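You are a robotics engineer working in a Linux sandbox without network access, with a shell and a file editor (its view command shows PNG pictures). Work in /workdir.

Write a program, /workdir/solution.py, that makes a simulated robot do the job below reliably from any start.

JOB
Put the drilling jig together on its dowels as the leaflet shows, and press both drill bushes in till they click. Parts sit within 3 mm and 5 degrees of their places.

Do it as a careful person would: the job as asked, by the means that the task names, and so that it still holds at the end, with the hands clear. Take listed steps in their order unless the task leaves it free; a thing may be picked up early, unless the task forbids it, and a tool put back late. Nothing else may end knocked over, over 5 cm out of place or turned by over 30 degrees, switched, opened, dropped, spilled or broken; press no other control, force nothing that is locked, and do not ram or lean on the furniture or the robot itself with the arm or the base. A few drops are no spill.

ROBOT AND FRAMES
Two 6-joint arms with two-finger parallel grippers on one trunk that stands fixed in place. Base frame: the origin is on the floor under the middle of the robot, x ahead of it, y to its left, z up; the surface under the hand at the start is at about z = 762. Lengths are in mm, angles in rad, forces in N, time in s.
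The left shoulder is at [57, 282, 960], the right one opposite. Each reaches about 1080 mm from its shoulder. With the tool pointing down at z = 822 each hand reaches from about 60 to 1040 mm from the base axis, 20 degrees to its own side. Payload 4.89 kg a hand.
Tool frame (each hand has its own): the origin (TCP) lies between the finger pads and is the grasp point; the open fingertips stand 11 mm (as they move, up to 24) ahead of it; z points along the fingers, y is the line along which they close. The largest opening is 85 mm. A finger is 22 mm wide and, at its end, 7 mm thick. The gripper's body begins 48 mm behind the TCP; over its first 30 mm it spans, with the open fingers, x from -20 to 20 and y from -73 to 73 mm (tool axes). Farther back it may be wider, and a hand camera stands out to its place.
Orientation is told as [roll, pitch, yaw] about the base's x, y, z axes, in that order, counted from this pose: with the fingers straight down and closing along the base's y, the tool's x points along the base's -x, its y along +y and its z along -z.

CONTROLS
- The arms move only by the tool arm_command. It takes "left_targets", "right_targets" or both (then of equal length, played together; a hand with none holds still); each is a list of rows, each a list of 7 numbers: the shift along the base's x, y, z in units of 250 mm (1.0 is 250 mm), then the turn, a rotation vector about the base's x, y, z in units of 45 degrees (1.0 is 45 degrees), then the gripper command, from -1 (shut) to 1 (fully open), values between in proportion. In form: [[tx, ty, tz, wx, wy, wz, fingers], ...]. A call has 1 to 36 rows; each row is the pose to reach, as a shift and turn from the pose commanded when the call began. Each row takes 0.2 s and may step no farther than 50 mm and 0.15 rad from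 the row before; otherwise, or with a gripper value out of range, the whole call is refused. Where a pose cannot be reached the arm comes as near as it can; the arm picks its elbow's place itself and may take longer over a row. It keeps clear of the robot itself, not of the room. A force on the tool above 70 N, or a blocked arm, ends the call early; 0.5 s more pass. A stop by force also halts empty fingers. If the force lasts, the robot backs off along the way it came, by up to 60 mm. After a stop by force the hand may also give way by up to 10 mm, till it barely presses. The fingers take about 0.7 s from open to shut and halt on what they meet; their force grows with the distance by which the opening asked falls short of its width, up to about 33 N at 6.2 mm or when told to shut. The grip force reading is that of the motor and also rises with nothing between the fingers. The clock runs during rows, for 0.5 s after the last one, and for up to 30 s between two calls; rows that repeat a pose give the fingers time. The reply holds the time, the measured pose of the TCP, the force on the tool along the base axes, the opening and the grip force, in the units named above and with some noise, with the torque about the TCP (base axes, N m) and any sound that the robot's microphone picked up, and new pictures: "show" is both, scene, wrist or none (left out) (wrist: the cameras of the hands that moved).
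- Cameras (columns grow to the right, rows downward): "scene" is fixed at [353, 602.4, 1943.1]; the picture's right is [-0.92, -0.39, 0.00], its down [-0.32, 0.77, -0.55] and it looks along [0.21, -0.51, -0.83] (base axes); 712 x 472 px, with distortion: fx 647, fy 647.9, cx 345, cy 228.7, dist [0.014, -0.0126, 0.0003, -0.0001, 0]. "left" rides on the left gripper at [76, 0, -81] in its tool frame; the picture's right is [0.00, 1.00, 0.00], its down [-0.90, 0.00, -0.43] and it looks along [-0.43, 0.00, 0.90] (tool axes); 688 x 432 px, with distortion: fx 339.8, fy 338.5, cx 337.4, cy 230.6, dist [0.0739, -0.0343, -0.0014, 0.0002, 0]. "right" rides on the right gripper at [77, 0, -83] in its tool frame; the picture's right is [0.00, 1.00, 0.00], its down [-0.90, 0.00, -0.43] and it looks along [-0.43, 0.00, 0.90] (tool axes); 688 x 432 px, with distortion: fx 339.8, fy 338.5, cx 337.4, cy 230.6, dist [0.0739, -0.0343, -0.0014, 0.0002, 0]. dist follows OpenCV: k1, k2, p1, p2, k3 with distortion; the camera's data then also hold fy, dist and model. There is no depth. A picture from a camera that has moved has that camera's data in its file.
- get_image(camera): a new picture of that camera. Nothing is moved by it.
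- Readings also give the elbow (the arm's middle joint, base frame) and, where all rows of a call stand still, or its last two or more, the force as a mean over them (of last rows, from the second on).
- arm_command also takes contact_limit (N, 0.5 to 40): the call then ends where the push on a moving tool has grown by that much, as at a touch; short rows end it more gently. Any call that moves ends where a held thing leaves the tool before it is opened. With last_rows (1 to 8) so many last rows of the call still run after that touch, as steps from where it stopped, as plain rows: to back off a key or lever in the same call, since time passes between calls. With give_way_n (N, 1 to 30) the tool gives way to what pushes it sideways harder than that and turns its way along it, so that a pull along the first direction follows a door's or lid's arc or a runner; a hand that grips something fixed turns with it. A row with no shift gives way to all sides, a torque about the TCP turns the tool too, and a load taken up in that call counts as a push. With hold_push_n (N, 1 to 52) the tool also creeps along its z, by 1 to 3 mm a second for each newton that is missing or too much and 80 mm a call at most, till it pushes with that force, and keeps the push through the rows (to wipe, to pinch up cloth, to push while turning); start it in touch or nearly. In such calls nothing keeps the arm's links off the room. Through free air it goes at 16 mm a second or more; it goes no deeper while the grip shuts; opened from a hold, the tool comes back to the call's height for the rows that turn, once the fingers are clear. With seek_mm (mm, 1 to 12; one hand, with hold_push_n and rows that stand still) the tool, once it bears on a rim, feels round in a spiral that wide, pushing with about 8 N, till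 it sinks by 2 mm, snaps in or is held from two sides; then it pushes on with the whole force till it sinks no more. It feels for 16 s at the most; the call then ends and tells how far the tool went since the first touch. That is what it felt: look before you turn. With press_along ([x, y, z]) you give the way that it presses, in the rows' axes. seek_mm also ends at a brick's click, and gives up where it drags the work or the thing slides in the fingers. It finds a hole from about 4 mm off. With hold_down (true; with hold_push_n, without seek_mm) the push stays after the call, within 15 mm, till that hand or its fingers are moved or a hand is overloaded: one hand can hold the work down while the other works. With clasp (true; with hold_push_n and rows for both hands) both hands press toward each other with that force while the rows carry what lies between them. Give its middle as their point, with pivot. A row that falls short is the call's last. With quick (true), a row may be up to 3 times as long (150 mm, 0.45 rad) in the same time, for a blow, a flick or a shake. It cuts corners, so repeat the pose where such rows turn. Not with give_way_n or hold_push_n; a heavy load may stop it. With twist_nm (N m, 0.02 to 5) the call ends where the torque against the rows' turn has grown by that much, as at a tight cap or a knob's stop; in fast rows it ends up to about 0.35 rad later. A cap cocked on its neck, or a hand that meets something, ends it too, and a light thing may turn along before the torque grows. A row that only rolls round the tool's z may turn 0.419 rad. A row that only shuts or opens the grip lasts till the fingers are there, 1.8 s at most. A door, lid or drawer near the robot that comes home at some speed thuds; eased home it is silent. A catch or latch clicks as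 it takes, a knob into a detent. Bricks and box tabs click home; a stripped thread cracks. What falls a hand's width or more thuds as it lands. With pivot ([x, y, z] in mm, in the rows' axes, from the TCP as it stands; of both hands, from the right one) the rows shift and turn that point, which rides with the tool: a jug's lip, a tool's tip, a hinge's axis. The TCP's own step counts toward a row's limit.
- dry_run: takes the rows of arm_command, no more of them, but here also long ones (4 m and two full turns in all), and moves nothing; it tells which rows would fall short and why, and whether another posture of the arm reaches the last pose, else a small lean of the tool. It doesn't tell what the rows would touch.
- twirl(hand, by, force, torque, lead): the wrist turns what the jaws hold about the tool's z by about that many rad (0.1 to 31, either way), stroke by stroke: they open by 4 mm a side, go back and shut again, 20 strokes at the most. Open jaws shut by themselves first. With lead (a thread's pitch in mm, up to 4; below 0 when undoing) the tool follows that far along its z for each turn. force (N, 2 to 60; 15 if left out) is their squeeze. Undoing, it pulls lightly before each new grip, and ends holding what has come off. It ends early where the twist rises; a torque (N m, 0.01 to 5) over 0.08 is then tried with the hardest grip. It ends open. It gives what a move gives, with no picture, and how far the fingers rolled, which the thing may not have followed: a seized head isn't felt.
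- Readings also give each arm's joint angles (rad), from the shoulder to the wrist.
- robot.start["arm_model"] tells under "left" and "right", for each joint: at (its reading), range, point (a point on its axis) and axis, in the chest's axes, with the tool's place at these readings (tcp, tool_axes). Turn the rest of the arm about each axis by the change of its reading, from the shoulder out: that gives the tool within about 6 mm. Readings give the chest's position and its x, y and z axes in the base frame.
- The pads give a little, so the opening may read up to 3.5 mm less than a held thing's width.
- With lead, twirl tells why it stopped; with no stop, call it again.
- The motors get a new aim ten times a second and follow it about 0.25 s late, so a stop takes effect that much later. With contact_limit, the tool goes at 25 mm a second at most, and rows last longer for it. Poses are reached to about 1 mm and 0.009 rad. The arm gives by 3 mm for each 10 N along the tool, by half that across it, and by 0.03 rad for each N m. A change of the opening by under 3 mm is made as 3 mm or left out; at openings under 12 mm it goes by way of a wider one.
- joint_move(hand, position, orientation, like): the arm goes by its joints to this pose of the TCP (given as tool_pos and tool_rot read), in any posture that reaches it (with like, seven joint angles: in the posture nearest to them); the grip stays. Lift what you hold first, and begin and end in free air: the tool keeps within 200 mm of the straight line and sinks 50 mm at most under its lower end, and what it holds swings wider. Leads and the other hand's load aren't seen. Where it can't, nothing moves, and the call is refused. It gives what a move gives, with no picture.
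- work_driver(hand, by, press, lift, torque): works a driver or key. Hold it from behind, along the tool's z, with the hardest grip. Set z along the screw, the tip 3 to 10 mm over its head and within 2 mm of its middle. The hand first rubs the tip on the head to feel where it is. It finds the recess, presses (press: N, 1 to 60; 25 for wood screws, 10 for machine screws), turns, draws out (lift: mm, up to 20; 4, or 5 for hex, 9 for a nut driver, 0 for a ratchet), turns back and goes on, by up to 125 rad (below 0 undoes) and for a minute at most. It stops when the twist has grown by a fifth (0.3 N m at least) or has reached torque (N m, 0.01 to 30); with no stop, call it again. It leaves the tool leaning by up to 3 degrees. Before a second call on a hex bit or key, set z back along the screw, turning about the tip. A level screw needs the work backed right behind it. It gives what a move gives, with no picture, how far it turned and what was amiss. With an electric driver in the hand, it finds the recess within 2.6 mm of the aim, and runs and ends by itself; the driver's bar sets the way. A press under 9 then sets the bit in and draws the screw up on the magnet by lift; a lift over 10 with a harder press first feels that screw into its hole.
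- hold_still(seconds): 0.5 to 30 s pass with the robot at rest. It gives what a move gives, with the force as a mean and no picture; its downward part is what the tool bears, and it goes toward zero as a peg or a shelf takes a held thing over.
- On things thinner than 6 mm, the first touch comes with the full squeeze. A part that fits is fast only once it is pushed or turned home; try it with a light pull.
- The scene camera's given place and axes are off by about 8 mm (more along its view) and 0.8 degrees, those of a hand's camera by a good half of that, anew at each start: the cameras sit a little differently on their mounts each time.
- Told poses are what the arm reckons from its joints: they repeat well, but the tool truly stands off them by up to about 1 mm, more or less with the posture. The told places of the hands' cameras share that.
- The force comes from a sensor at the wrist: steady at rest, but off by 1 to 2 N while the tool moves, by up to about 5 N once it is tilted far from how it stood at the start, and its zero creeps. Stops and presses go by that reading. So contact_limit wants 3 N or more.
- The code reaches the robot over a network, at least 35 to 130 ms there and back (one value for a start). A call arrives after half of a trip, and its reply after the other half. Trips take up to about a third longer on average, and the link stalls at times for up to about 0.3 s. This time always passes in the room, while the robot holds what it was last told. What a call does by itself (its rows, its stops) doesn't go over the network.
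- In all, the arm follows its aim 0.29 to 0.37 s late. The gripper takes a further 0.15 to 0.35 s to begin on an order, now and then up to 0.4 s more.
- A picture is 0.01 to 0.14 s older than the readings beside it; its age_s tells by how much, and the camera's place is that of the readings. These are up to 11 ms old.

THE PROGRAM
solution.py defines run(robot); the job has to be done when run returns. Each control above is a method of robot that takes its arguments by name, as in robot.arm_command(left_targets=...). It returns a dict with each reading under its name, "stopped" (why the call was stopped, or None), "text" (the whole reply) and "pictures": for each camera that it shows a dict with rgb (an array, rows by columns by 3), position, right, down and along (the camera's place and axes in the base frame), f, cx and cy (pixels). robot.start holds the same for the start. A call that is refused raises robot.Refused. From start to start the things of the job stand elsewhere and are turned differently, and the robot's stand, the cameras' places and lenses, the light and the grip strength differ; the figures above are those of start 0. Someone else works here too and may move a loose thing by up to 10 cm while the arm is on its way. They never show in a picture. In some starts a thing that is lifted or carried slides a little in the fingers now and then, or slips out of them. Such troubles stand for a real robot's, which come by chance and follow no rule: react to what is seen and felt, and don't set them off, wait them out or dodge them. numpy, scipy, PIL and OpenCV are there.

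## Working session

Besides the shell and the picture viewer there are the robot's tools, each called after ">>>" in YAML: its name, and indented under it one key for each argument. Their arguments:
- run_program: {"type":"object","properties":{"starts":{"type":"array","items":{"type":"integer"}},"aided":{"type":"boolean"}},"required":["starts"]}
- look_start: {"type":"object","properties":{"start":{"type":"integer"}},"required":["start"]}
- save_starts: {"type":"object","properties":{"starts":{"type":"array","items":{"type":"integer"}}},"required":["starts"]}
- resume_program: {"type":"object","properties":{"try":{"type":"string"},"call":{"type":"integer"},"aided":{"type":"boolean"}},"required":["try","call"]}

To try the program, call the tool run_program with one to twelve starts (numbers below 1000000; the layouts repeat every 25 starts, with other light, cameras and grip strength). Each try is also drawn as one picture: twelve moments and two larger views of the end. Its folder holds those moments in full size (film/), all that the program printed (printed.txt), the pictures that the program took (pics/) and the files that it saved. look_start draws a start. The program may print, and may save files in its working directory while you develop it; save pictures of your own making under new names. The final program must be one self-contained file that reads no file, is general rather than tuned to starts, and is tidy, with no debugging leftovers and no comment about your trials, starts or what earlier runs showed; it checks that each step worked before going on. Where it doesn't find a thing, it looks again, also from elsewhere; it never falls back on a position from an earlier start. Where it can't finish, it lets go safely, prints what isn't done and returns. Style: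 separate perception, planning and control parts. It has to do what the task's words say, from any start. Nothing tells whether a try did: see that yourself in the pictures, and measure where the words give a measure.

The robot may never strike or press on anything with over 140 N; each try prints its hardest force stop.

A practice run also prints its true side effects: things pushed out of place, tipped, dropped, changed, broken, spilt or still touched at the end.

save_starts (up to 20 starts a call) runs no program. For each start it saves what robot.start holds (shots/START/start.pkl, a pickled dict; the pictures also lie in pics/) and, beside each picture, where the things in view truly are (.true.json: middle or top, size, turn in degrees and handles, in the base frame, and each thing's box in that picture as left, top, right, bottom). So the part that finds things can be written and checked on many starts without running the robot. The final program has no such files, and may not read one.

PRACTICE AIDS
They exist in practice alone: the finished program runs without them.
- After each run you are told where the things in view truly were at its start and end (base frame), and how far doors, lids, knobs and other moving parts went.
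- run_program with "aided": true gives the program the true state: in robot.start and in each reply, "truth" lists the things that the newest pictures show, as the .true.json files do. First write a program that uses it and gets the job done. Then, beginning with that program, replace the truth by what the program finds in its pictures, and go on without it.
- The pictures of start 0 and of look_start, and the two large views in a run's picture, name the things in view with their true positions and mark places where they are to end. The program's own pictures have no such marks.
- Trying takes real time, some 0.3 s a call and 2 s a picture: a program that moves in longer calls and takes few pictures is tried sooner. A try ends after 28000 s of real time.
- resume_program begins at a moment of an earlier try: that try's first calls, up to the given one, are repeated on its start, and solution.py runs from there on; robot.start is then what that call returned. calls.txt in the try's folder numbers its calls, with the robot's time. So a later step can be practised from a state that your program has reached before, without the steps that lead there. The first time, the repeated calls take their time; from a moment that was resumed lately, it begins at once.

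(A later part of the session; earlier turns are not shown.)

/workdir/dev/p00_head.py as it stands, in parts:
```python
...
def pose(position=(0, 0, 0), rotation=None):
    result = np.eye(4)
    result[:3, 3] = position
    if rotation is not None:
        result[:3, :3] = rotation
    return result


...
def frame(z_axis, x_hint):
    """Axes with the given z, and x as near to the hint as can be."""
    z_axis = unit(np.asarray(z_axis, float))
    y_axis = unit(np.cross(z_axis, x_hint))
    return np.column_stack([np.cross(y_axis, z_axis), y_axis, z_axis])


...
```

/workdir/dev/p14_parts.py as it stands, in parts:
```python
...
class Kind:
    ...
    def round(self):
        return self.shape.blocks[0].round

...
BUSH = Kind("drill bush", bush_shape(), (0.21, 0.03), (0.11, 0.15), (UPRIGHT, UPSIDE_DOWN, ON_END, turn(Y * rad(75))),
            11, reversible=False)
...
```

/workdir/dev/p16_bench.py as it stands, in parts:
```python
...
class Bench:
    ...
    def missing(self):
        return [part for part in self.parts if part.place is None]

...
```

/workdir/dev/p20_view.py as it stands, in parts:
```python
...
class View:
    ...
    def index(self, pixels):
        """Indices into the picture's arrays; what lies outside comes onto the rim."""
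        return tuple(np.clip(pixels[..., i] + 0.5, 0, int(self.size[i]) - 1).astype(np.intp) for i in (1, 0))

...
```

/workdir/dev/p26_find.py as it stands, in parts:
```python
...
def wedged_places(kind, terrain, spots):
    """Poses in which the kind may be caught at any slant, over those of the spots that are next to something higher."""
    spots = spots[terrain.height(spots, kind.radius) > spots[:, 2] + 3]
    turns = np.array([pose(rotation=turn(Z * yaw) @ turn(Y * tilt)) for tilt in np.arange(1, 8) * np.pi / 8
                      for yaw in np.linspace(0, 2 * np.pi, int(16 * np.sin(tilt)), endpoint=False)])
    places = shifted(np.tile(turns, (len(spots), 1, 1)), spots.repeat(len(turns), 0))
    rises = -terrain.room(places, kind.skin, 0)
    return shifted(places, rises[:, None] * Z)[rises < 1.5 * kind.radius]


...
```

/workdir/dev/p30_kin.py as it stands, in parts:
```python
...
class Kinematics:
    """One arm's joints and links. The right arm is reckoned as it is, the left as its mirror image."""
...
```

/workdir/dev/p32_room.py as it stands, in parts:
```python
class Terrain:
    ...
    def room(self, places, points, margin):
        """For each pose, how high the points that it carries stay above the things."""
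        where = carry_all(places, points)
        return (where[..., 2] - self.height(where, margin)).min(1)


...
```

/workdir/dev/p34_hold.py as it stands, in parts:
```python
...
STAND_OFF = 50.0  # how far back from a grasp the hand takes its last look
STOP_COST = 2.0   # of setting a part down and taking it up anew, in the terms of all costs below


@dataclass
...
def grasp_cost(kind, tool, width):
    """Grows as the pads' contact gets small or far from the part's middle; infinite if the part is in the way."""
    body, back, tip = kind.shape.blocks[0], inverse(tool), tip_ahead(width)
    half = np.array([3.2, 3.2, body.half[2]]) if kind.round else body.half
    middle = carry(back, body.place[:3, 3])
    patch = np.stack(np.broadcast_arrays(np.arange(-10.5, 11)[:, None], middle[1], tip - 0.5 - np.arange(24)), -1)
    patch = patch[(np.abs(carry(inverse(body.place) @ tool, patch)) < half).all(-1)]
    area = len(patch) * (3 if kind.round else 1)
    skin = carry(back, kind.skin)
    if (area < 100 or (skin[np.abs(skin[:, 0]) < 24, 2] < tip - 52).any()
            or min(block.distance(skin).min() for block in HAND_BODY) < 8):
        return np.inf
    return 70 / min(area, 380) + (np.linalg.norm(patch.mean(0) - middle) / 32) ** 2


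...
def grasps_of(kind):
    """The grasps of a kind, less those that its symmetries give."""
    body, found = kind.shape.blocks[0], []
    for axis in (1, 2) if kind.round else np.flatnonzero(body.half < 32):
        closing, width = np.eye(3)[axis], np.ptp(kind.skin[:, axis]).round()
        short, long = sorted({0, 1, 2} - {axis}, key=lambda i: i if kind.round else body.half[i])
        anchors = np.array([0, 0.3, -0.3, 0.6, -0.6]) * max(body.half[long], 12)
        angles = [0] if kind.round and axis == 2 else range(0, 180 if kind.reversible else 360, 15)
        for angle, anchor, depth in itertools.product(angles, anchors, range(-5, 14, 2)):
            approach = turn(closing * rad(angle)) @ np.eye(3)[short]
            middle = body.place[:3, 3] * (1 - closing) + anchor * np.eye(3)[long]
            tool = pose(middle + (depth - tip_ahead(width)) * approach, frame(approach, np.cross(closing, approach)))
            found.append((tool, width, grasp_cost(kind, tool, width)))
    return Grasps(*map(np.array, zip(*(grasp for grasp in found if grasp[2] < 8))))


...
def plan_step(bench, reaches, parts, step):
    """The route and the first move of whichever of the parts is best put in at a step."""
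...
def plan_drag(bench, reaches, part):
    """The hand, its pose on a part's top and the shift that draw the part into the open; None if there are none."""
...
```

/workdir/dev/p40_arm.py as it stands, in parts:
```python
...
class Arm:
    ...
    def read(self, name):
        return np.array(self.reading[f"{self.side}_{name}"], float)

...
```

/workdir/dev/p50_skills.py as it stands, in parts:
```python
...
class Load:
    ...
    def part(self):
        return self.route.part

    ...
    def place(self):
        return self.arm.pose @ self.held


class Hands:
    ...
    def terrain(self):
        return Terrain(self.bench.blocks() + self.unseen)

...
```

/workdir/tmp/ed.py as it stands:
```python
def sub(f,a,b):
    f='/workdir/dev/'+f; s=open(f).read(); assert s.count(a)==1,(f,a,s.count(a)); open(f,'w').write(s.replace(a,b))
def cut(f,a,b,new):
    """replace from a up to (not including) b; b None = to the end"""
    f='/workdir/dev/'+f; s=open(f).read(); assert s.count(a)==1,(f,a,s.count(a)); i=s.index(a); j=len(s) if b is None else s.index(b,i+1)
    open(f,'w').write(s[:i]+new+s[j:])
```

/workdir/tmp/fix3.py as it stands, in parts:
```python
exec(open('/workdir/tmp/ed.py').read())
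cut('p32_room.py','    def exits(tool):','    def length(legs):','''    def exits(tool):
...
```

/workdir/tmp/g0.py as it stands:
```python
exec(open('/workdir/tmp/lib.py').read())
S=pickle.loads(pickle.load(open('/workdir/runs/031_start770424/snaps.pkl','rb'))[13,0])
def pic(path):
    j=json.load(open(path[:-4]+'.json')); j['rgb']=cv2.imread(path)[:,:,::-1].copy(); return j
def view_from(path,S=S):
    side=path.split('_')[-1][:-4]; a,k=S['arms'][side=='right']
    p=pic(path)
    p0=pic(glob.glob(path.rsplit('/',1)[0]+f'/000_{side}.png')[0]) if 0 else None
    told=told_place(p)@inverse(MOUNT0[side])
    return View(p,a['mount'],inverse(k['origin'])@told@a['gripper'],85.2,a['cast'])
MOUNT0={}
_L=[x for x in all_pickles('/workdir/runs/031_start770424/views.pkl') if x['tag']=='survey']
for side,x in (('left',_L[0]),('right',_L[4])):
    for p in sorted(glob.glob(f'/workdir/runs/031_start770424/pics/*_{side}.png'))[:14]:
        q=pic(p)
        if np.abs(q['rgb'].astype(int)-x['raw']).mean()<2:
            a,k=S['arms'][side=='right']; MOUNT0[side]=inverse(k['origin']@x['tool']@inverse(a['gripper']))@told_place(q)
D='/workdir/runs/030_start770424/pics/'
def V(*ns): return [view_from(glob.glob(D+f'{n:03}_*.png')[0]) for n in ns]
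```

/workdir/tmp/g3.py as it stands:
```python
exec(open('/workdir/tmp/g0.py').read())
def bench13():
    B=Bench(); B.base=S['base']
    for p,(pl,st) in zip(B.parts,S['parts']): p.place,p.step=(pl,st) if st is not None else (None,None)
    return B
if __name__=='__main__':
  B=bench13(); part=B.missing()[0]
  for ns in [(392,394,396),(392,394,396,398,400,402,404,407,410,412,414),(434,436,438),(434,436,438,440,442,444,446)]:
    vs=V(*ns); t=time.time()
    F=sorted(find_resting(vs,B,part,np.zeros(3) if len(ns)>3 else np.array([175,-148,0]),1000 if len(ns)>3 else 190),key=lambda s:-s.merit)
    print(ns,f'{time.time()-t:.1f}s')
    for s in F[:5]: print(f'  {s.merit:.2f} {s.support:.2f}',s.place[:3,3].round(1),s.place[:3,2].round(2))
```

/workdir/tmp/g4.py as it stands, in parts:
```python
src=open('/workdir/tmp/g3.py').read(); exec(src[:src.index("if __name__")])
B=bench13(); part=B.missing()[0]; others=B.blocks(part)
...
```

```bash
cd /workdir/tmp; cat > g7.py <<'E'
src=open('/workdir/tmp/g3.py').read(); exec(src[:src.index("if __name__")])
B=bench13(); part=B.missing()[0]
R=[]
for a,k in S['arms']:
    K=Kinematics.__new__(Kinematics); K.__dict__.update(k); R.append(K)
for pos,ax in [((199,-194,-21.5),(-.58,0,-.82)),((198.5,-191,-22.5),(-.58,0,-.82)),((199,-100,-22),(-.58,0,-.82)),((197,-100,-21),(.6,0,.8)),((197,-100,-23),(-.6,0,.8)),((197,-100,-24),(0,1,0)),((197,-100,-24),(0,.97,.25)),((197,-100,-22),(0,0,-1)),((196,-100,-23),(.7,0,-.7))]:
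    part.place=pose(pos,frame(ax,X if ax[1] or ax[2] else Y)); t=time.time()
    r,m=plan_step(B,R,[part],13); d=plan_drag(B,R,part)
    print(pos,ax,f'room {B.terrain(part).room(part.place[None],BUSH.skin,0)[0]:.1f} cost {m.cost:.2f} hand {m.hand} w {m.width}',m.tool[:3,2].round(2),m.tool[:3,1].round(2),'drag',d and d[2].round(),f'{time.time()-t:.1f}s')
print(len(grasps_of(BUSH).costs))
E
python g7.py
```

```text
(199, -194, -21.5) (-0.58, 0, -0.82) room -8.8 cost inf hand 0 w 22.0 [ 0.82  0.   -0.58] [ 0. -1.  0.] drag None 10.6s
(198.5, -191, -22.5) (-0.58, 0, -0.82) room -9.8 cost 7.98 hand 1 w 22.0 [ 0.64  0.   -0.77] [-0.  1.  0.] drag [  0. -50.   0.] 10.0s
(199, -100, -22) (-0.58, 0, -0.82) room -9.3 cost inf hand 0 w 22.0 [ 0.82  0.   -0.58] [ 0. -1.  0.] drag None 10.1s
(197, -100, -21) (0.6, 0, 0.8) room -15.1 cost 7.54 hand 1 w 22.0 [ 0.39  0.   -0.92] [0. 1. 0.] drag [-43. -25.   0.] 9.3s
(197, -100, -23) (-0.6, 0, 0.8) room -13.2 cost 1.32 hand 1 w 22.0 [ 0.37  0.   -0.93] [0. 1. 0.] drag [-43. -25.   0.] 0.3s
(197, -100, -24) (0, 1, 0) room -2.5 cost inf hand 0 w 22.0 [1. 0. 0.] [ 0.  0. -1.] drag [  0. -20.   0.] 9.6s
(197, -100, -24) (0, 0.97, 0.25) room -2.2 cost inf hand 0 w 22.0 [1. 0. 0.] [ 0.    0.25 -0.97] drag [  0. -20.   0.] 9.5s
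(197, -100, -22) (0, 0, -1) room -9.7 cost inf hand 0 w 22.0 [1. 0. 0.] [ 0. -1.  0.] drag [-43. -25.   0.] 10.1s
(196, -100, -23) (0.7, 0, -0.7) room -13.9 cost inf hand 0 w 22.0 [0.71 0.   0.71] [ 0. -1.  0.] drag [-43. -25.   0.] 9.6s
856
```

```bash
cd /workdir; python - <<'E'
exec(open('/workdir/tmp/ed.py').read())
sub('p26_find.py','''    rises = -terrain.room(places, kind.skin, 0)
''','''    rises = 1 - terrain.room(places, 0.85 * kind.skin, 0)  # shrunk, since the spots lie apart and its rims are chamfered
''')
sub('p34_hold.py','''STOP_COST = 2.0   # of setting a part down and taking it up anew, in the terms of all costs below
''','''STOP_COST = 2.0   # of setting a part down and taking it up anew, in the terms of all costs below
PINCH_COST = 8.0  # of a grasp with the very ends of the pads: the last resort for a small part that lies in a corner
''')
sub('p34_hold.py','''    if (area < 100 or (skin''','''    if (area < (30 if kind.round else 100) or (skin''')
sub('p34_hold.py','''    return 70 / min(area, 380) + (np.linalg.norm(patch.mean(0) - middle) / 32) ** 2
''','''    return 70 / min(area, 380) + (np.linalg.norm(patch.mean(0) - middle) / 32) ** 2 + PINCH_COST * (area < 100)
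''')
sub('p34_hold.py','''if grasp[2] < 8))))''','''if grasp[2] < 8 + PINCH_COST * kind.round))))''')
E
cd tmp; python g7.py; python g3.py;  sed -n 338,352p ../runs/030_start770424/calls.txt
```

```text
(199, -194, -21.5) (-0.58, 0, -0.82) room -8.8 cost 16.49 hand 1 w 22.0 [ 0.64  0.   -0.77] [-0.  1.  0.] drag None 13.7s
(198.5, -191, -22.5) (-0.58, 0, -0.82) room -9.8 cost 7.98 hand 1 w 22.0 [ 0.64  0.   -0.77] [-0.  1.  0.] drag [  0. -50.   0.] 13.8s
(199, -100, -22) (-0.58, 0, -0.82) room -9.3 cost inf hand 0 w 22.0 [ 0.82  0.   -0.58] [ 0. -1.  0.] drag None 13.7s
(197, -100, -21) (0.6, 0, 0.8) room -15.1 cost 7.54 hand 1 w 22.0 [ 0.39  0.   -0.92] [0. 1. 0.] drag [-43. -25.   0.] 12.3s
(197, -100, -23) (-0.6, 0, 0.8) room -13.2 cost 1.32 hand 1 w 22.0 [ 0.37  0.   -0.93] [0. 1. 0.] drag [-43. -25.   0.] 0.4s
(197, -100, -24) (0, 1, 0) room -2.5 cost 16.01 hand 1 w 21.0 [ 0.5   0.   -0.87] [0. 1. 0.] drag [  0. -20.   0.] 13.1s
(197, -100, -24) (0, 0.97, 0.25) room -2.2 cost inf hand 0 w 22.0 [1. 0. 0.] [ 0.    0.25 -0.97] drag [  0. -20.   0.] 13.4s
(197, -100, -22) (0, 0, -1) room -9.7 cost inf hand 0 w 22.0 [1. 0. 0.] [ 0. -1.  0.] drag [-43. -25.   0.] 13.3s
(196, -100, -23) (0.7, 0, -0.7) room -13.9 cost inf hand 0 w 22.0 [0.71 0.   0.71] [ 0. -1.  0.] drag [-43. -25.   0.] 13.1s
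1018
(392, 394, 396) 2.5s
  0.44 0.41 [ 200.5 -192.3  -27.5] [-0.92  0.26  0.28]
  0.41 0.40 [ 197.2 -189.3  -25.5] [-0.26 -0.93  0.26]
  0.35 0.41 [ 197.  -189.6  -25.4] [-0.28 -0.88  0.39]
  0.25 0.31 [ 196.9 -187.8  -17.1] [-0.87  0.49  0.  ]
  0.24 0.30 [199.5 -83.5 -25.5] [ 0.97 -0.01  0.26]
(392, 394, 396, 398, 400, 402, 404, 407, 410, 412, 414) 7.1s
  0.35 0.42 [ 196.  -189.4  -23.2] [-0.22 -0.9   0.38]
  0.32 0.31 [196.4 117.6 -24.5] [0.84 0.01 0.55]
  0.32 0.31 [197.  136.2 -25.5] [0.83 0.01 0.56]
  0.29 0.29 [ 200.  -189.6  -25.5] [-0.9  -0.35  0.26]
  0.28 0.29 [197.3 153.4 -25.8] [ 0.84 -0.    0.55]
(434, 436, 438) 2.7s
  0.49 0.46 [ 199.1 -191.9  -28.4] [-0.29 -0.9   0.32]
  0.41 0.39 [ 198.8 -192.   -25.8] [-0.87  0.33  0.37]
  0.38 0.43 [ 194.9 -191.1  -24.4] [ 0.33  0.94 -0.07]
  0.37 0.42 [ 195.5 -190.6  -24.9] [-0.11 -0.99  0.12]
  0.32 0.38 [ 193.6 -188.7  -20.8] [ 0.19 -0.33 -0.92]
(434, 436, 438, 440, 442, 444, 446) 5.3s
  0.45 0.42 [ 196.8 -190.   -25.4] [-0.3  -0.92  0.26]
  0.41 0.47 [ 195.6 -191.1  -26.3] [ 0.44  0.89 -0.1 ]
  0.40 0.38 [ 198.8 -191.2  -24.1] [-0.88  0.39  0.29]
  0.35 0.41 [ 195.7 -190.8  -25.6] [-0.1  -0.98  0.18]
  0.27 0.30 [196.8 -77.  -22.3] [ 0.96 -0.02  0.28]
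338 605.2 s arm_command
339 608.1 s arm_command
340 608.9 s arm_command
341 610.0 s arm_command
342 612.3 s arm_command
343 613.8 s arm_command
344 615.4 s arm_command
345 617.4 s arm_command
346 620.7 s arm_command
347 621.6 s arm_command
348 624.1 s arm_command
349 624.9 s arm_command
350 627.4 s arm_command
351 628.3 s arm_command
352 631.8 s arm_command
```

```bash
cd /workdir; ls; ls dev tmp | head -100; wc -l dev/*.py; cat build.sh; diff -r dev dev_bak6 | head -200
```

```text
build.sh
dev
dev_bak1
dev_bak2
dev_bak3
dev_bak4
dev_bak5
dev_bak6
exp
pics
runs
shots
solution.py
start0
tmp
dev:
base.py
e1.py
e2.py
e3.py
e4.py
e5.py
e6.py
e7.py
e8.py
p00_head.py
p10_shapes.py
p12_kit.py
p14_parts.py
p16_bench.py
p20_view.py
p22_calib.py
p24_board.py
p26_find.py
p30_kin.py
p32_room.py
p34_hold.py
p40_arm.py
p50_skills.py
p60_job.py
xlib.py

tmp:
a.png
b.png
before_wrap.py
brief.py
cal1.py
cal2.py
callat.py
e.py
ed.py
fake.py
final_v1.py
fing.py
fix1.py
fix2.py
fix3.py
fixfake.py
g0.py
g1.py
g2.py
g3.py
g4.py
g5.py
g6.py
g7.py
gutter.pkl
last.py
lib.py
list.py
m0.png
m1.py
m12.png
m18.png
m2.py
m24.png
m3.py
m4.py
m6.png
margins.py
mc.py
mc0.txt
mc1.txt
mc2.txt
mem.py
mont.py
mount_004_start0_left.pkl
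mount_004_start0_right.pkl
mount_004_start7_left.pkl
mount_004_start7_right.pkl
moved.py
o1.txt
o2.txt
q.py
rack.py
rack2.py
res.py
resume.py
s1.txt
s2.txt
sim.py
t1.py
t10.py
t11.py
t12.py
t13.py
t14.py
t15.py
t16.py
t17.py
t18.py
t2.py
t3.py
t30.py
    21 dev/base.py
    18 dev/e1.py
    21 dev/e2.py
    56 dev/e3.py
    69 dev/e4.py
    23 dev/e5.py
    16 dev/e6.py
    17 dev/e7.py
     2 dev/e8.py
   102 dev/p00_head.py
   156 dev/p10_shapes.py
    79 dev/p12_kit.py
    99 dev/p14_parts.py
   115 dev/p16_bench.py
   215 dev/p20_view.py
    83 dev/p22_calib.py
    20 dev/p24_board.py
   269 dev/p26_find.py
    82 dev/p30_kin.py
   139 dev/p32_room.py
   262 dev/p34_hold.py
   154 dev/p40_arm.py
   317 dev/p50_skills.py
   262 dev/p60_job.py
    72 dev/xlib.py
  2669 total
#!/bin/bash
# build.sh dev | final
cd /workdir
if [ "$1" = final ]; then cat dev/p[0-8]*.py | grep -v '#D$' > solution.py; else cat dev/p[0-8]*.py dev/xlib.py $2 > solution.py; fi
python -c "import ast;ast.parse(open('solution.py').read())"; python -m pyflakes solution.py 2>/dev/null | head; wc -l solution.py
diff -r dev/p12_kit.py dev_bak6/p12_kit.py
29c29
< ROUND_BOARD = [Block(pose((281, 0, 97), turn(Y * rad(15))), np.array([40, 212, 150])),
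---
> ROUND_BOARD = [Block(pose((277, 0, 97), turn(Y * rad(15))), np.array([40, 212, 150])),
diff -r dev/p26_find.py dev_bak6/p26_find.py
78c78
<     spots = spots[np.min([block.distance(spots + 7 * Z) for block in ROUND_BOARD], axis=0) > 3]
---
>     spots = spots[np.min([block.distance(spots + 7 * Z) for block in ROUND_BOARD], axis=0) > 10]
129,138d128
< def wedged_places(kind, terrain, spots):
<     """Poses in which the kind may be caught at any slant, over those of the spots that are next to something higher."""
<     spots = spots[terrain.height(spots, kind.radius) > spots[:, 2] + 3]
<     turns = np.array([pose(rotation=turn(Z * yaw) @ turn(Y * tilt)) for tilt in np.arange(1, 8) * np.pi / 8
<                       for yaw in np.linspace(0, 2 * np.pi, int(16 * np.sin(tilt)), endpoint=False)])
<     places = shifted(np.tile(turns, (len(spots), 1, 1)), spots.repeat(len(turns), 0))
<     rises = 1 - terrain.room(places, 0.85 * kind.skin, 0)  # shrunk, since the spots lie apart and its rims are chamfered
<     return shifted(places, rises[:, None] * Z)[rises < 1.5 * kind.radius]
< 
< 
169,170c159,164
< def promising_places(views, kind, terrain, spots, places_over):
<     """A few distinct poses that the pictures roughly agree with, out of those that places_over gives for the spots."""
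---
> def promising_places(views, bench, part, middle, reach):
>     """A few distinct poses of the part, within reach of a point, that the pictures roughly agree with."""
>     kind, terrain = part.kind, bench.terrain(part)
>     spots = likely_spots(views, kind, terrain, bench.edge_points(part), middle, reach)
>     if not len(spots):
>         return []
173c167
<         places = places_over(kind, terrain, some)
---
>         places = resting_places(kind, terrain, some)
201,209c195,196
<     kind, terrain, others = part.kind, bench.terrain(part), bench.blocks(part)
<     spots = likely_spots(views, kind, terrain, bench.edge_points(part), middle, reach)
< 
<     def sightings(places_over):
<         places = promising_places(views, kind, terrain, spots, places_over) if len(spots) else []
<         return [sighting(views, kind, place, others) for place in places]
< 
<     wedged = sightings(wedged_places) if kind is BUSH else []
<     return sightings(resting_places) + [Sighting(seen.place, seen.support, seen.merit - 0.08) for seen in wedged]
---
>     others = bench.blocks(part)
>     return [sighting(views, part.kind, place, others) for place in promising_places(views, bench, part, middle, reach)]
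diff -r dev/p34_hold.py dev_bak6/p34_hold.py
10d9
< PINCH_COST = 8.0  # of a grasp with the very ends of the pads: the last resort for a small part that lies in a corner
31c30
<     if (area < (30 if kind.round else 100) or (skin[np.abs(skin[:, 0]) < 24, 2] < tip - 52).any()
---
>     if (area < 100 or (skin[np.abs(skin[:, 0]) < 24, 2] < tip - 52).any()
34c33
<     return 70 / min(area, 380) + (np.linalg.norm(patch.mean(0) - middle) / 32) ** 2 + PINCH_COST * (area < 100)
---
>     return 70 / min(area, 380) + (np.linalg.norm(patch.mean(0) - middle) / 32) ** 2
51c50
<     return Grasps(*map(np.array, zip(*(grasp for grasp in found if grasp[2] < 8 + PINCH_COST * kind.round))))
---
>     return Grasps(*map(np.array, zip(*(grasp for grasp in found if grasp[2] < 8))))
```

```bash
cd /workdir; cat dev/p26_find.py
```

```text
# ======================================================================================
# Perception: finding the parts
# ======================================================================================


@dataclass
class Sighting:
    place: np.ndarray
    support: float  # 0 to 1: how well the edges in view bear it out; enough for a part that is known to be there
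    merit: float    # 0 to 1: how well its whole outline and its colour do


def colour_cast(views):
    """The colour that the green board has in a camera's pictures."""
    grid = np.array(list(itertools.product(range(-105, 180, 10), range(-300, 300, 10), [BOARD_LEVEL + 1])))
    colours = np.vstack([view.colours[view.index(view.project(grid[view.shows(grid, ON_BOARD)]))]
                         for view in views], dtype=float)
    return np.median(colours[colours[:, 0] < np.median(colours[:, 0]) + 0.1], axis=0)


def likeness(view, kind, index):
    """How much the picture's pixels look like the kind, from 0 to 1."""
    off = (view.colours[index] - np.float32(kind.colour)) / np.float32(kind.variance)
    return 1 / (1 + (off**2).sum(-1) ** 2 / 4)


def colour_votes(view, kind, places):
    """For each pose, how many points inside the part have its colour, and how many are in view."""
    in_camera = np.float32(inverse(view.place) @ places)
    index = view.index(view.pixels_of(carry_all(in_camera, np.float32(kind.core))))
    shown = view.open_view[index]
    return (likeness(view, kind, index) * shown).sum(1), shown.sum(1)


def edge_votes(view, kind, places, count=45):
    """For each pose, how many points on the part's edges lie on edges of the picture, and how many are in view."""
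    in_camera = np.float32(inverse(view.place) @ places)
    axes, middle = in_camera[:, :3, :3].transpose(0, 2, 1), in_camera[:, None, :3, 3]
    rows = np.float32(kind.shape.edges[::len(kind.shape.edges) // count | 1])
    points, tangents = rows[:, :3] @ axes + middle, rows[:, 3:6] @ axes
    eyes = -(middle @ in_camera[:, :3, :3])[:, 0]
    facing = np.any([eyes @ n.T > (n * rows[:, :3]).sum(1) for n in (rows[:, 6:9], rows[:, 9:12])], axis=0)
    if kind.round:
        for block in kind.shape.blocks:
            heights = block.place[2, 3] + np.linspace(-0.8, 0.8, int(block.half[2] / 2.5))[:, None] * block.half[2]
            core = middle + heights * axes[:, 2:]
            aside = unit(np.cross(axes[:, 2:], core)) * block.half[0]
            points = np.concatenate([points, core + aside, core - aside], axis=1)
        added = points.shape[1] - len(rows)
        tangents = np.concatenate([tangents, axes[:, 2:].repeat(added, 1)], axis=1)
        facing = np.concatenate([facing, np.ones((len(places), added), bool)], axis=1)
    way = tangents[..., :2] * points[..., 2:] - points[..., :2] * tangents[..., 2:]
    direction = np.rint(np.arctan2(way[..., 1], way[..., 0]) * 8 / np.pi).astype(np.intp) % 8
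    index = view.index(view.pixels_of(points))
    shown = facing & view.open_view[index]
    return (view.edge_maps[(direction, *index)] * shown).sum(1) / 255, shown.sum(1)


def share(votes, views, kind, places, doubt):
    """The share of votes over all views; doubt is so many votes against, for poses that hardly show."""
    yes, count = np.zeros((2, len(places)))
    for view in views:
        for near in batches(np.flatnonzero(view.within(view.project(places[:, :3, 3]), -20)), 2000):
            found = votes(view, kind, places[near])
            yes[near] += found[0]
            count[near] += found[1]
    return yes / (count + doubt)


def likely_spots(views, kind, terrain, known_edges, middle, reach):
    """Spots of a grid where the pictures have the kind's colour, and edges near by that no known thing explains."""
    spacing = 2.5 if kind.round else 4.0
    low, high = np.maximum(middle[:2] - reach, SEARCHED[0]), np.minimum(middle[:2] + reach, SEARCHED[1])
    spots = np.stack(np.meshgrid(*(np.arange(a, b, spacing) for a, b in zip(low, high)), [0.0]), -1).reshape(-1, 3)
    spots[:, 2] = terrain.height(spots)
    spots = spots[np.min([block.distance(spots + 7 * Z) for block in ROUND_BOARD], axis=0) > 3]
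    yes, count = np.zeros((2, len(spots)))
    for view in views:
        scale = view.focal[0] / (view.eye[2] - BOARD_LEVEL)

        def widened(image, radius):
            return cv2.dilate(image, np.ones((int(radius * scale) * 2 + 1,) * 2, np.uint8))

        explained = np.uint8(~view.open_view)
        explained[view.index(view.project(known_edges))] = 1
        strange = cv2.blur(view.edge_maps.max(0) * (1 - widened(explained, 4.5)), (7, 7))
        colour = likeness(view, kind, ...)
        index = view.index(view.project(spots + 7 * Z))
        edged = widened(strange, 6 if kind.round else 20)[index] > 63
        yes += view.open_view[index] * edged * widened(colour, 2.5)[index]
        count += view.open_view[index]
    return spots[yes > np.maximum(0.6 * count, 0.5)]


def resting_places(kind, terrain, spots):
    """The poses in which the kind can rest with its middle over the spots: flat, or leaning on what is next to it."""
    angles, radii = np.linspace(0, 2 * np.pi, 24, endpoint=False), np.arange(1.0, kind.radius, 2)
    ways = np.column_stack([np.cos(angles), np.sin(angles), 0 * angles])
    rises = terrain.height(spots[:, None, None] + radii[:, None, None] * ways) - spots[:, 2:, None]
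    nearest = (rises > 3).any(2).argmax(1)
    rises = rises[np.arange(len(spots)), nearest]
    away = -unit((rises > 3) @ ways)[:, None]
    step = np.where(rises > 3, rises, np.inf).min(1)[:, None]
    apart = np.where(np.isfinite(step), radii[nearest, None], np.inf)
    places = []
    for rest in kind.rests:
        standing = kind.round and abs(rest[2, 2]) > 0.99
        span = np.pi if kind.reversible else 2 * np.pi
        yaws = [0] if standing else np.linspace(0, span, int(span * max(kind.radius, 16) / 5), endpoint=False)
        axes = np.array([turn(Z * yaw) @ rest for yaw in yaws])
        lift = -(kind.skin @ rest[2]).min()
        extent = (np.abs(away[:, 0] @ axes) @ np.abs(kind.skin).max(0)).T
        leaning = (apart < extent - 3) & (kind is not BUSH)
        angle = foot = np.zeros(leaning.shape)
        for _ in range(5):
            foot = (np.where(leaning, apart, 0) - lift * np.sin(angle)) / np.cos(angle)
            angle = np.where(leaning, np.arcsin(np.clip(step / np.maximum(foot + extent, 1), 0, 0.85)), 0)
        tipped = Rotation.from_rotvec((np.cross(Z, away) * angle[..., None]).reshape(-1, 3)).as_matrix()
        found = np.tile(np.eye(4), (*angle.shape, 1, 1))
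        found[..., :3, :3] = tipped.reshape(*angle.shape, 3, 3) @ axes
        found[..., :3, 3] = spots[:, None]
        found[..., 2, 3] += np.where(leaning, step, 0) - foot * np.sin(angle) + lift * np.cos(angle)
        places.append(found[(angle < 1) & (foot > -4)])
    return np.concatenate(places)


def wedged_places(kind, terrain, spots):
    """Poses in which the kind may be caught at any slant, over those of the spots that are next to something higher."""
    spots = spots[terrain.height(spots, kind.radius) > spots[:, 2] + 3]
    turns = np.array([pose(rotation=turn(Z * yaw) @ turn(Y * tilt)) for tilt in np.arange(1, 8) * np.pi / 8
                      for yaw in np.linspace(0, 2 * np.pi, int(16 * np.sin(tilt)), endpoint=False)])
    places = shifted(np.tile(turns, (len(spots), 1, 1)), spots.repeat(len(turns), 0))
    rises = 1 - terrain.room(places, 0.85 * kind.skin, 0)  # shrunk, since the spots lie apart and its rims are chamfered
    return shifted(places, rises[:, None] * Z)[rises < 1.5 * kind.radius]


def sighting(views, kind, place, others, spread=3.0, level=False):
    """Refines a pose in which the part is thought to rest, and tells how well the pictures bear it out."""
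    views = [view for view in views if view.shows(carry(place, kind.core), others).mean() > 0.25]
    if not views:
        return Sighting(place, 0.0, 0.0)

    def fitted(near, rise, tip):
        belief = Belief(near, (spread, spread, rise, tip, tip, spread / max(kind.radius, 20)))
        return fit_shape(views, kind.shape, belief, others=others)

    def better(fit, other):
        return other if other.whole > fit.whole + 0.02 else fit

    fit = fitted(place, 0.5, 0.01)
    if len(views) > 1 and not level:
        fit = better(fit, fitted(place, 3, 0.15))
    along = fit.place[:3, 2 if kind.round else 0]
    if kind.radius > 25 and abs(along[2]) < 0.7 and fit.support > 0.25:  # its sides don't tell where its ends are
        slides = np.arange(-0.4, 0.4, 1.5 / kind.radius) * kind.radius
        places = np.array([shifted(fit.place, along * slide) for slide in slides])
        best = share(functools.partial(edge_votes, count=400), views, kind, places, 25).argmax()
        if abs(slides[best]) > 2:
            fit = better(fit, fitted(places[best], 0.5, 0.01))
    inside = carry(fit.place, kind.core)
    votes = np.concatenate([likeness(view, kind, view.index(view.project(inside[view.shows(inside, others)])))
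                            for view in views])
    colour = min(1, votes.sum() / (len(votes) + 1) / 0.7)
    return Sighting(fit.place, fit.support * fit.count / (fit.count + 10), fit.whole * colour)


def promising_places(views, kind, terrain, spots, places_over):
    """A few distinct poses that the pictures roughly agree with, out of those that places_over gives for the spots."""
    found = []
    for some in batches(spots, 400):
        places = places_over(kind, terrain, some)
        colour = np.minimum(share(colour_votes, views, kind, places, 2), 0.7) / 0.7
        found.append((np.float32(places[colour > 0.3]), colour[colour > 0.3]))
    places, colour = map(np.concatenate, zip(*found))
    best = np.flatnonzero(colour > 0.6 * colour.max(initial=0))
    score = colour[best] * share(functools.partial(edge_votes, count=14), views, kind, places[best], 8)
    best = best[np.argsort(-score)[:8000]]
    places, score = places[best], colour[best] * share(edge_votes, views, kind, places[best], 25)
    chosen = []
    while len(chosen) < 9 and score.max(initial=0) > 0.08:
        chosen.append(np.float64(places[score.argmax()]))
        apart = np.linalg.norm(places[:, :3, 3] - chosen[-1][:3, 3], axis=1)
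        alike = (places[:, :3, 2] @ chosen[-1][:3, 2] > 0.7) if kind is BUSH else True
        score[(apart < max(kind.radius / 3, 9)) & alike] = 0
        score[apart < kind.radius] *= 0.85
    return chosen


def find_seated(views, bench, part):
    """Sightings of the part in the racks and in the jig. A rack sets its place, so there its edges count for more."""
    others = bench.blocks(part)
    racked = [sighting(views, part.kind, slot, others, 1.0, level=True) for slot in bench.free_slots(part.kind)]
    return ([Sighting(seen.place, seen.support, (seen.support + seen.merit) / 2) for seen in racked]
            + [sighting(views, part.kind, seat, others, 1.5) for seat in bench.next_seats(part.kind)])


def find_resting(views, bench, part, middle, reach):
    """Sightings of the part as it lies on or leans against things within reach of a point."""
    kind, terrain, others = part.kind, bench.terrain(part), bench.blocks(part)
    spots = likely_spots(views, kind, terrain, bench.edge_points(part), middle, reach)

    def sightings(places_over):
        places = promising_places(views, kind, terrain, spots, places_over) if len(spots) else []
        return [sighting(views, kind, place, others) for place in places]

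    wedged = sightings(wedged_places) if kind is BUSH else []
    return sightings(resting_places) + [Sighting(seen.place, seen.support, seen.merit - 0.08) for seen in wedged]


def fit_jig(views, bench, others):
    """The jig's fit, near to where it was or else wherever it has been moved."""
    jig = Kind("jig", bench.jig())
    fit = fit_shape(views, jig.shape, Belief(bench.base, (0.6, 0.6, 0.2, 0.0005, 0.0005, 0.003)), (6, 3, 2), others)
    if fit.support > 0.55 or fit.count < 100:
        return fit
    shifts = np.array(list(itertools.product(np.arange(-110, 111, 4), np.arange(-110, 111, 4), [0])))
    turned = [nudged(bench.base, np.r_[0, 0, 0, Z * rad(yaw)]) for yaw in range(-20, 21, 2)]
    places = np.concatenate([shifted(np.repeat([a], len(shifts), 0), shifts) for a in turned])
    best = np.argsort(-share(edge_votes, views, jig, places, 25))[:2000]
    best = best[np.argsort(-share(functools.partial(edge_votes, count=400), views, jig, places[best], 100))[:8]]
    fits = [fit_shape(views, jig.shape, Belief(place, (4, 4, 0.2, 0.0005, 0.0005, 0.03)), others=others)
            for place in places[best]]
    return max([fit] + [other for other in fits if other.support > fit.support + 0.15], key=lambda fit: fit.support)


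def fit_held(views, kind, held, sinking):
    """Where a part is in the tool's frame. It may have turned between the pads since it was held so, and slid down.

    sinking is the way down, in the tool's frame, as the part was taken up.
    """
    ways = unit(np.array([sinking, -views[0].tool[2, :3]]) * (1, 0, 1))
    views = [view.in_tool_frame() for view in views]
    stayed = fit_shape(views, kind.shape, Belief(held, (0.5, 0.15, 0.8, 0.003, 0.015, 0.003)))
    shaken = fit_shape(views, kind.shape, Belief(held, (1.2, 0.15, 1.2, 0.003, 0.015 if kind.round else 0.035, 0.003)))
    stayed = shaken if shaken.support > stayed.support + 0.05 else stayed
    if stayed.support > 0.8:
        return stayed
    slides = np.array([way * length + np.cross(way, Y) * aside for way in ways
                       for length in np.arange(0, 21, 1.25) for aside in (-1.5, 0, 1.5)])
    pivot = pose(Z * (tip_ahead(views[0].gap) - 8))
    turned = [pivot @ pose(rotation=turn(Y * angle)) @ inverse(pivot) @ held for angle in np.linspace(-0.5, 0.5, 29)]
    places = np.concatenate([shifted(np.repeat([a], len(slides), 0), slides) for a in turned])
    cores = carry_all(places, kind.core)
    moved = np.linalg.norm(cores - carry(held, kind.core), axis=2).mean(1)
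    score = share(edge_votes, views, kind, places, 12) - moved / 400
    fits = []
    for _ in range(6):
        best = score.argmax()
        belief = Belief(places[best], (1, 0.15, 1.2, 0.003, 0.025, 0.003))
        fits.append(fit_shape(views, kind.shape, belief, (4, 2.5, 2)))
        score[np.linalg.norm(cores - cores[best], axis=2).max(1) < 3] = 0

    def weight(fit):
        shown = min(1, fit.count / (0.9 * stayed.count + 1))
        return fit.support * shown - 0.4 * np.linalg.norm(offset(held, fit.place)[3:])

    slid = max(fits, key=weight)
    return slid if weight(slid) > stayed.support + 0.1 else stayed


def squared_in_fingers(kind, held, closing):
    """A part's pose in the tool's frame once the pads have centred it and turned its given axis along their line."""
    axis = held[:3, :3] @ closing
    if kind.round and not closing[2]:
        axis = unit(Y - held[:3, 2] * held[1, 2])
    axes = turn(np.cross(axis, Y) * np.sign(axis[1])) @ held[:3, :3]
    return pose(held[:3, 3] * (1, 0, 1), axes)
```

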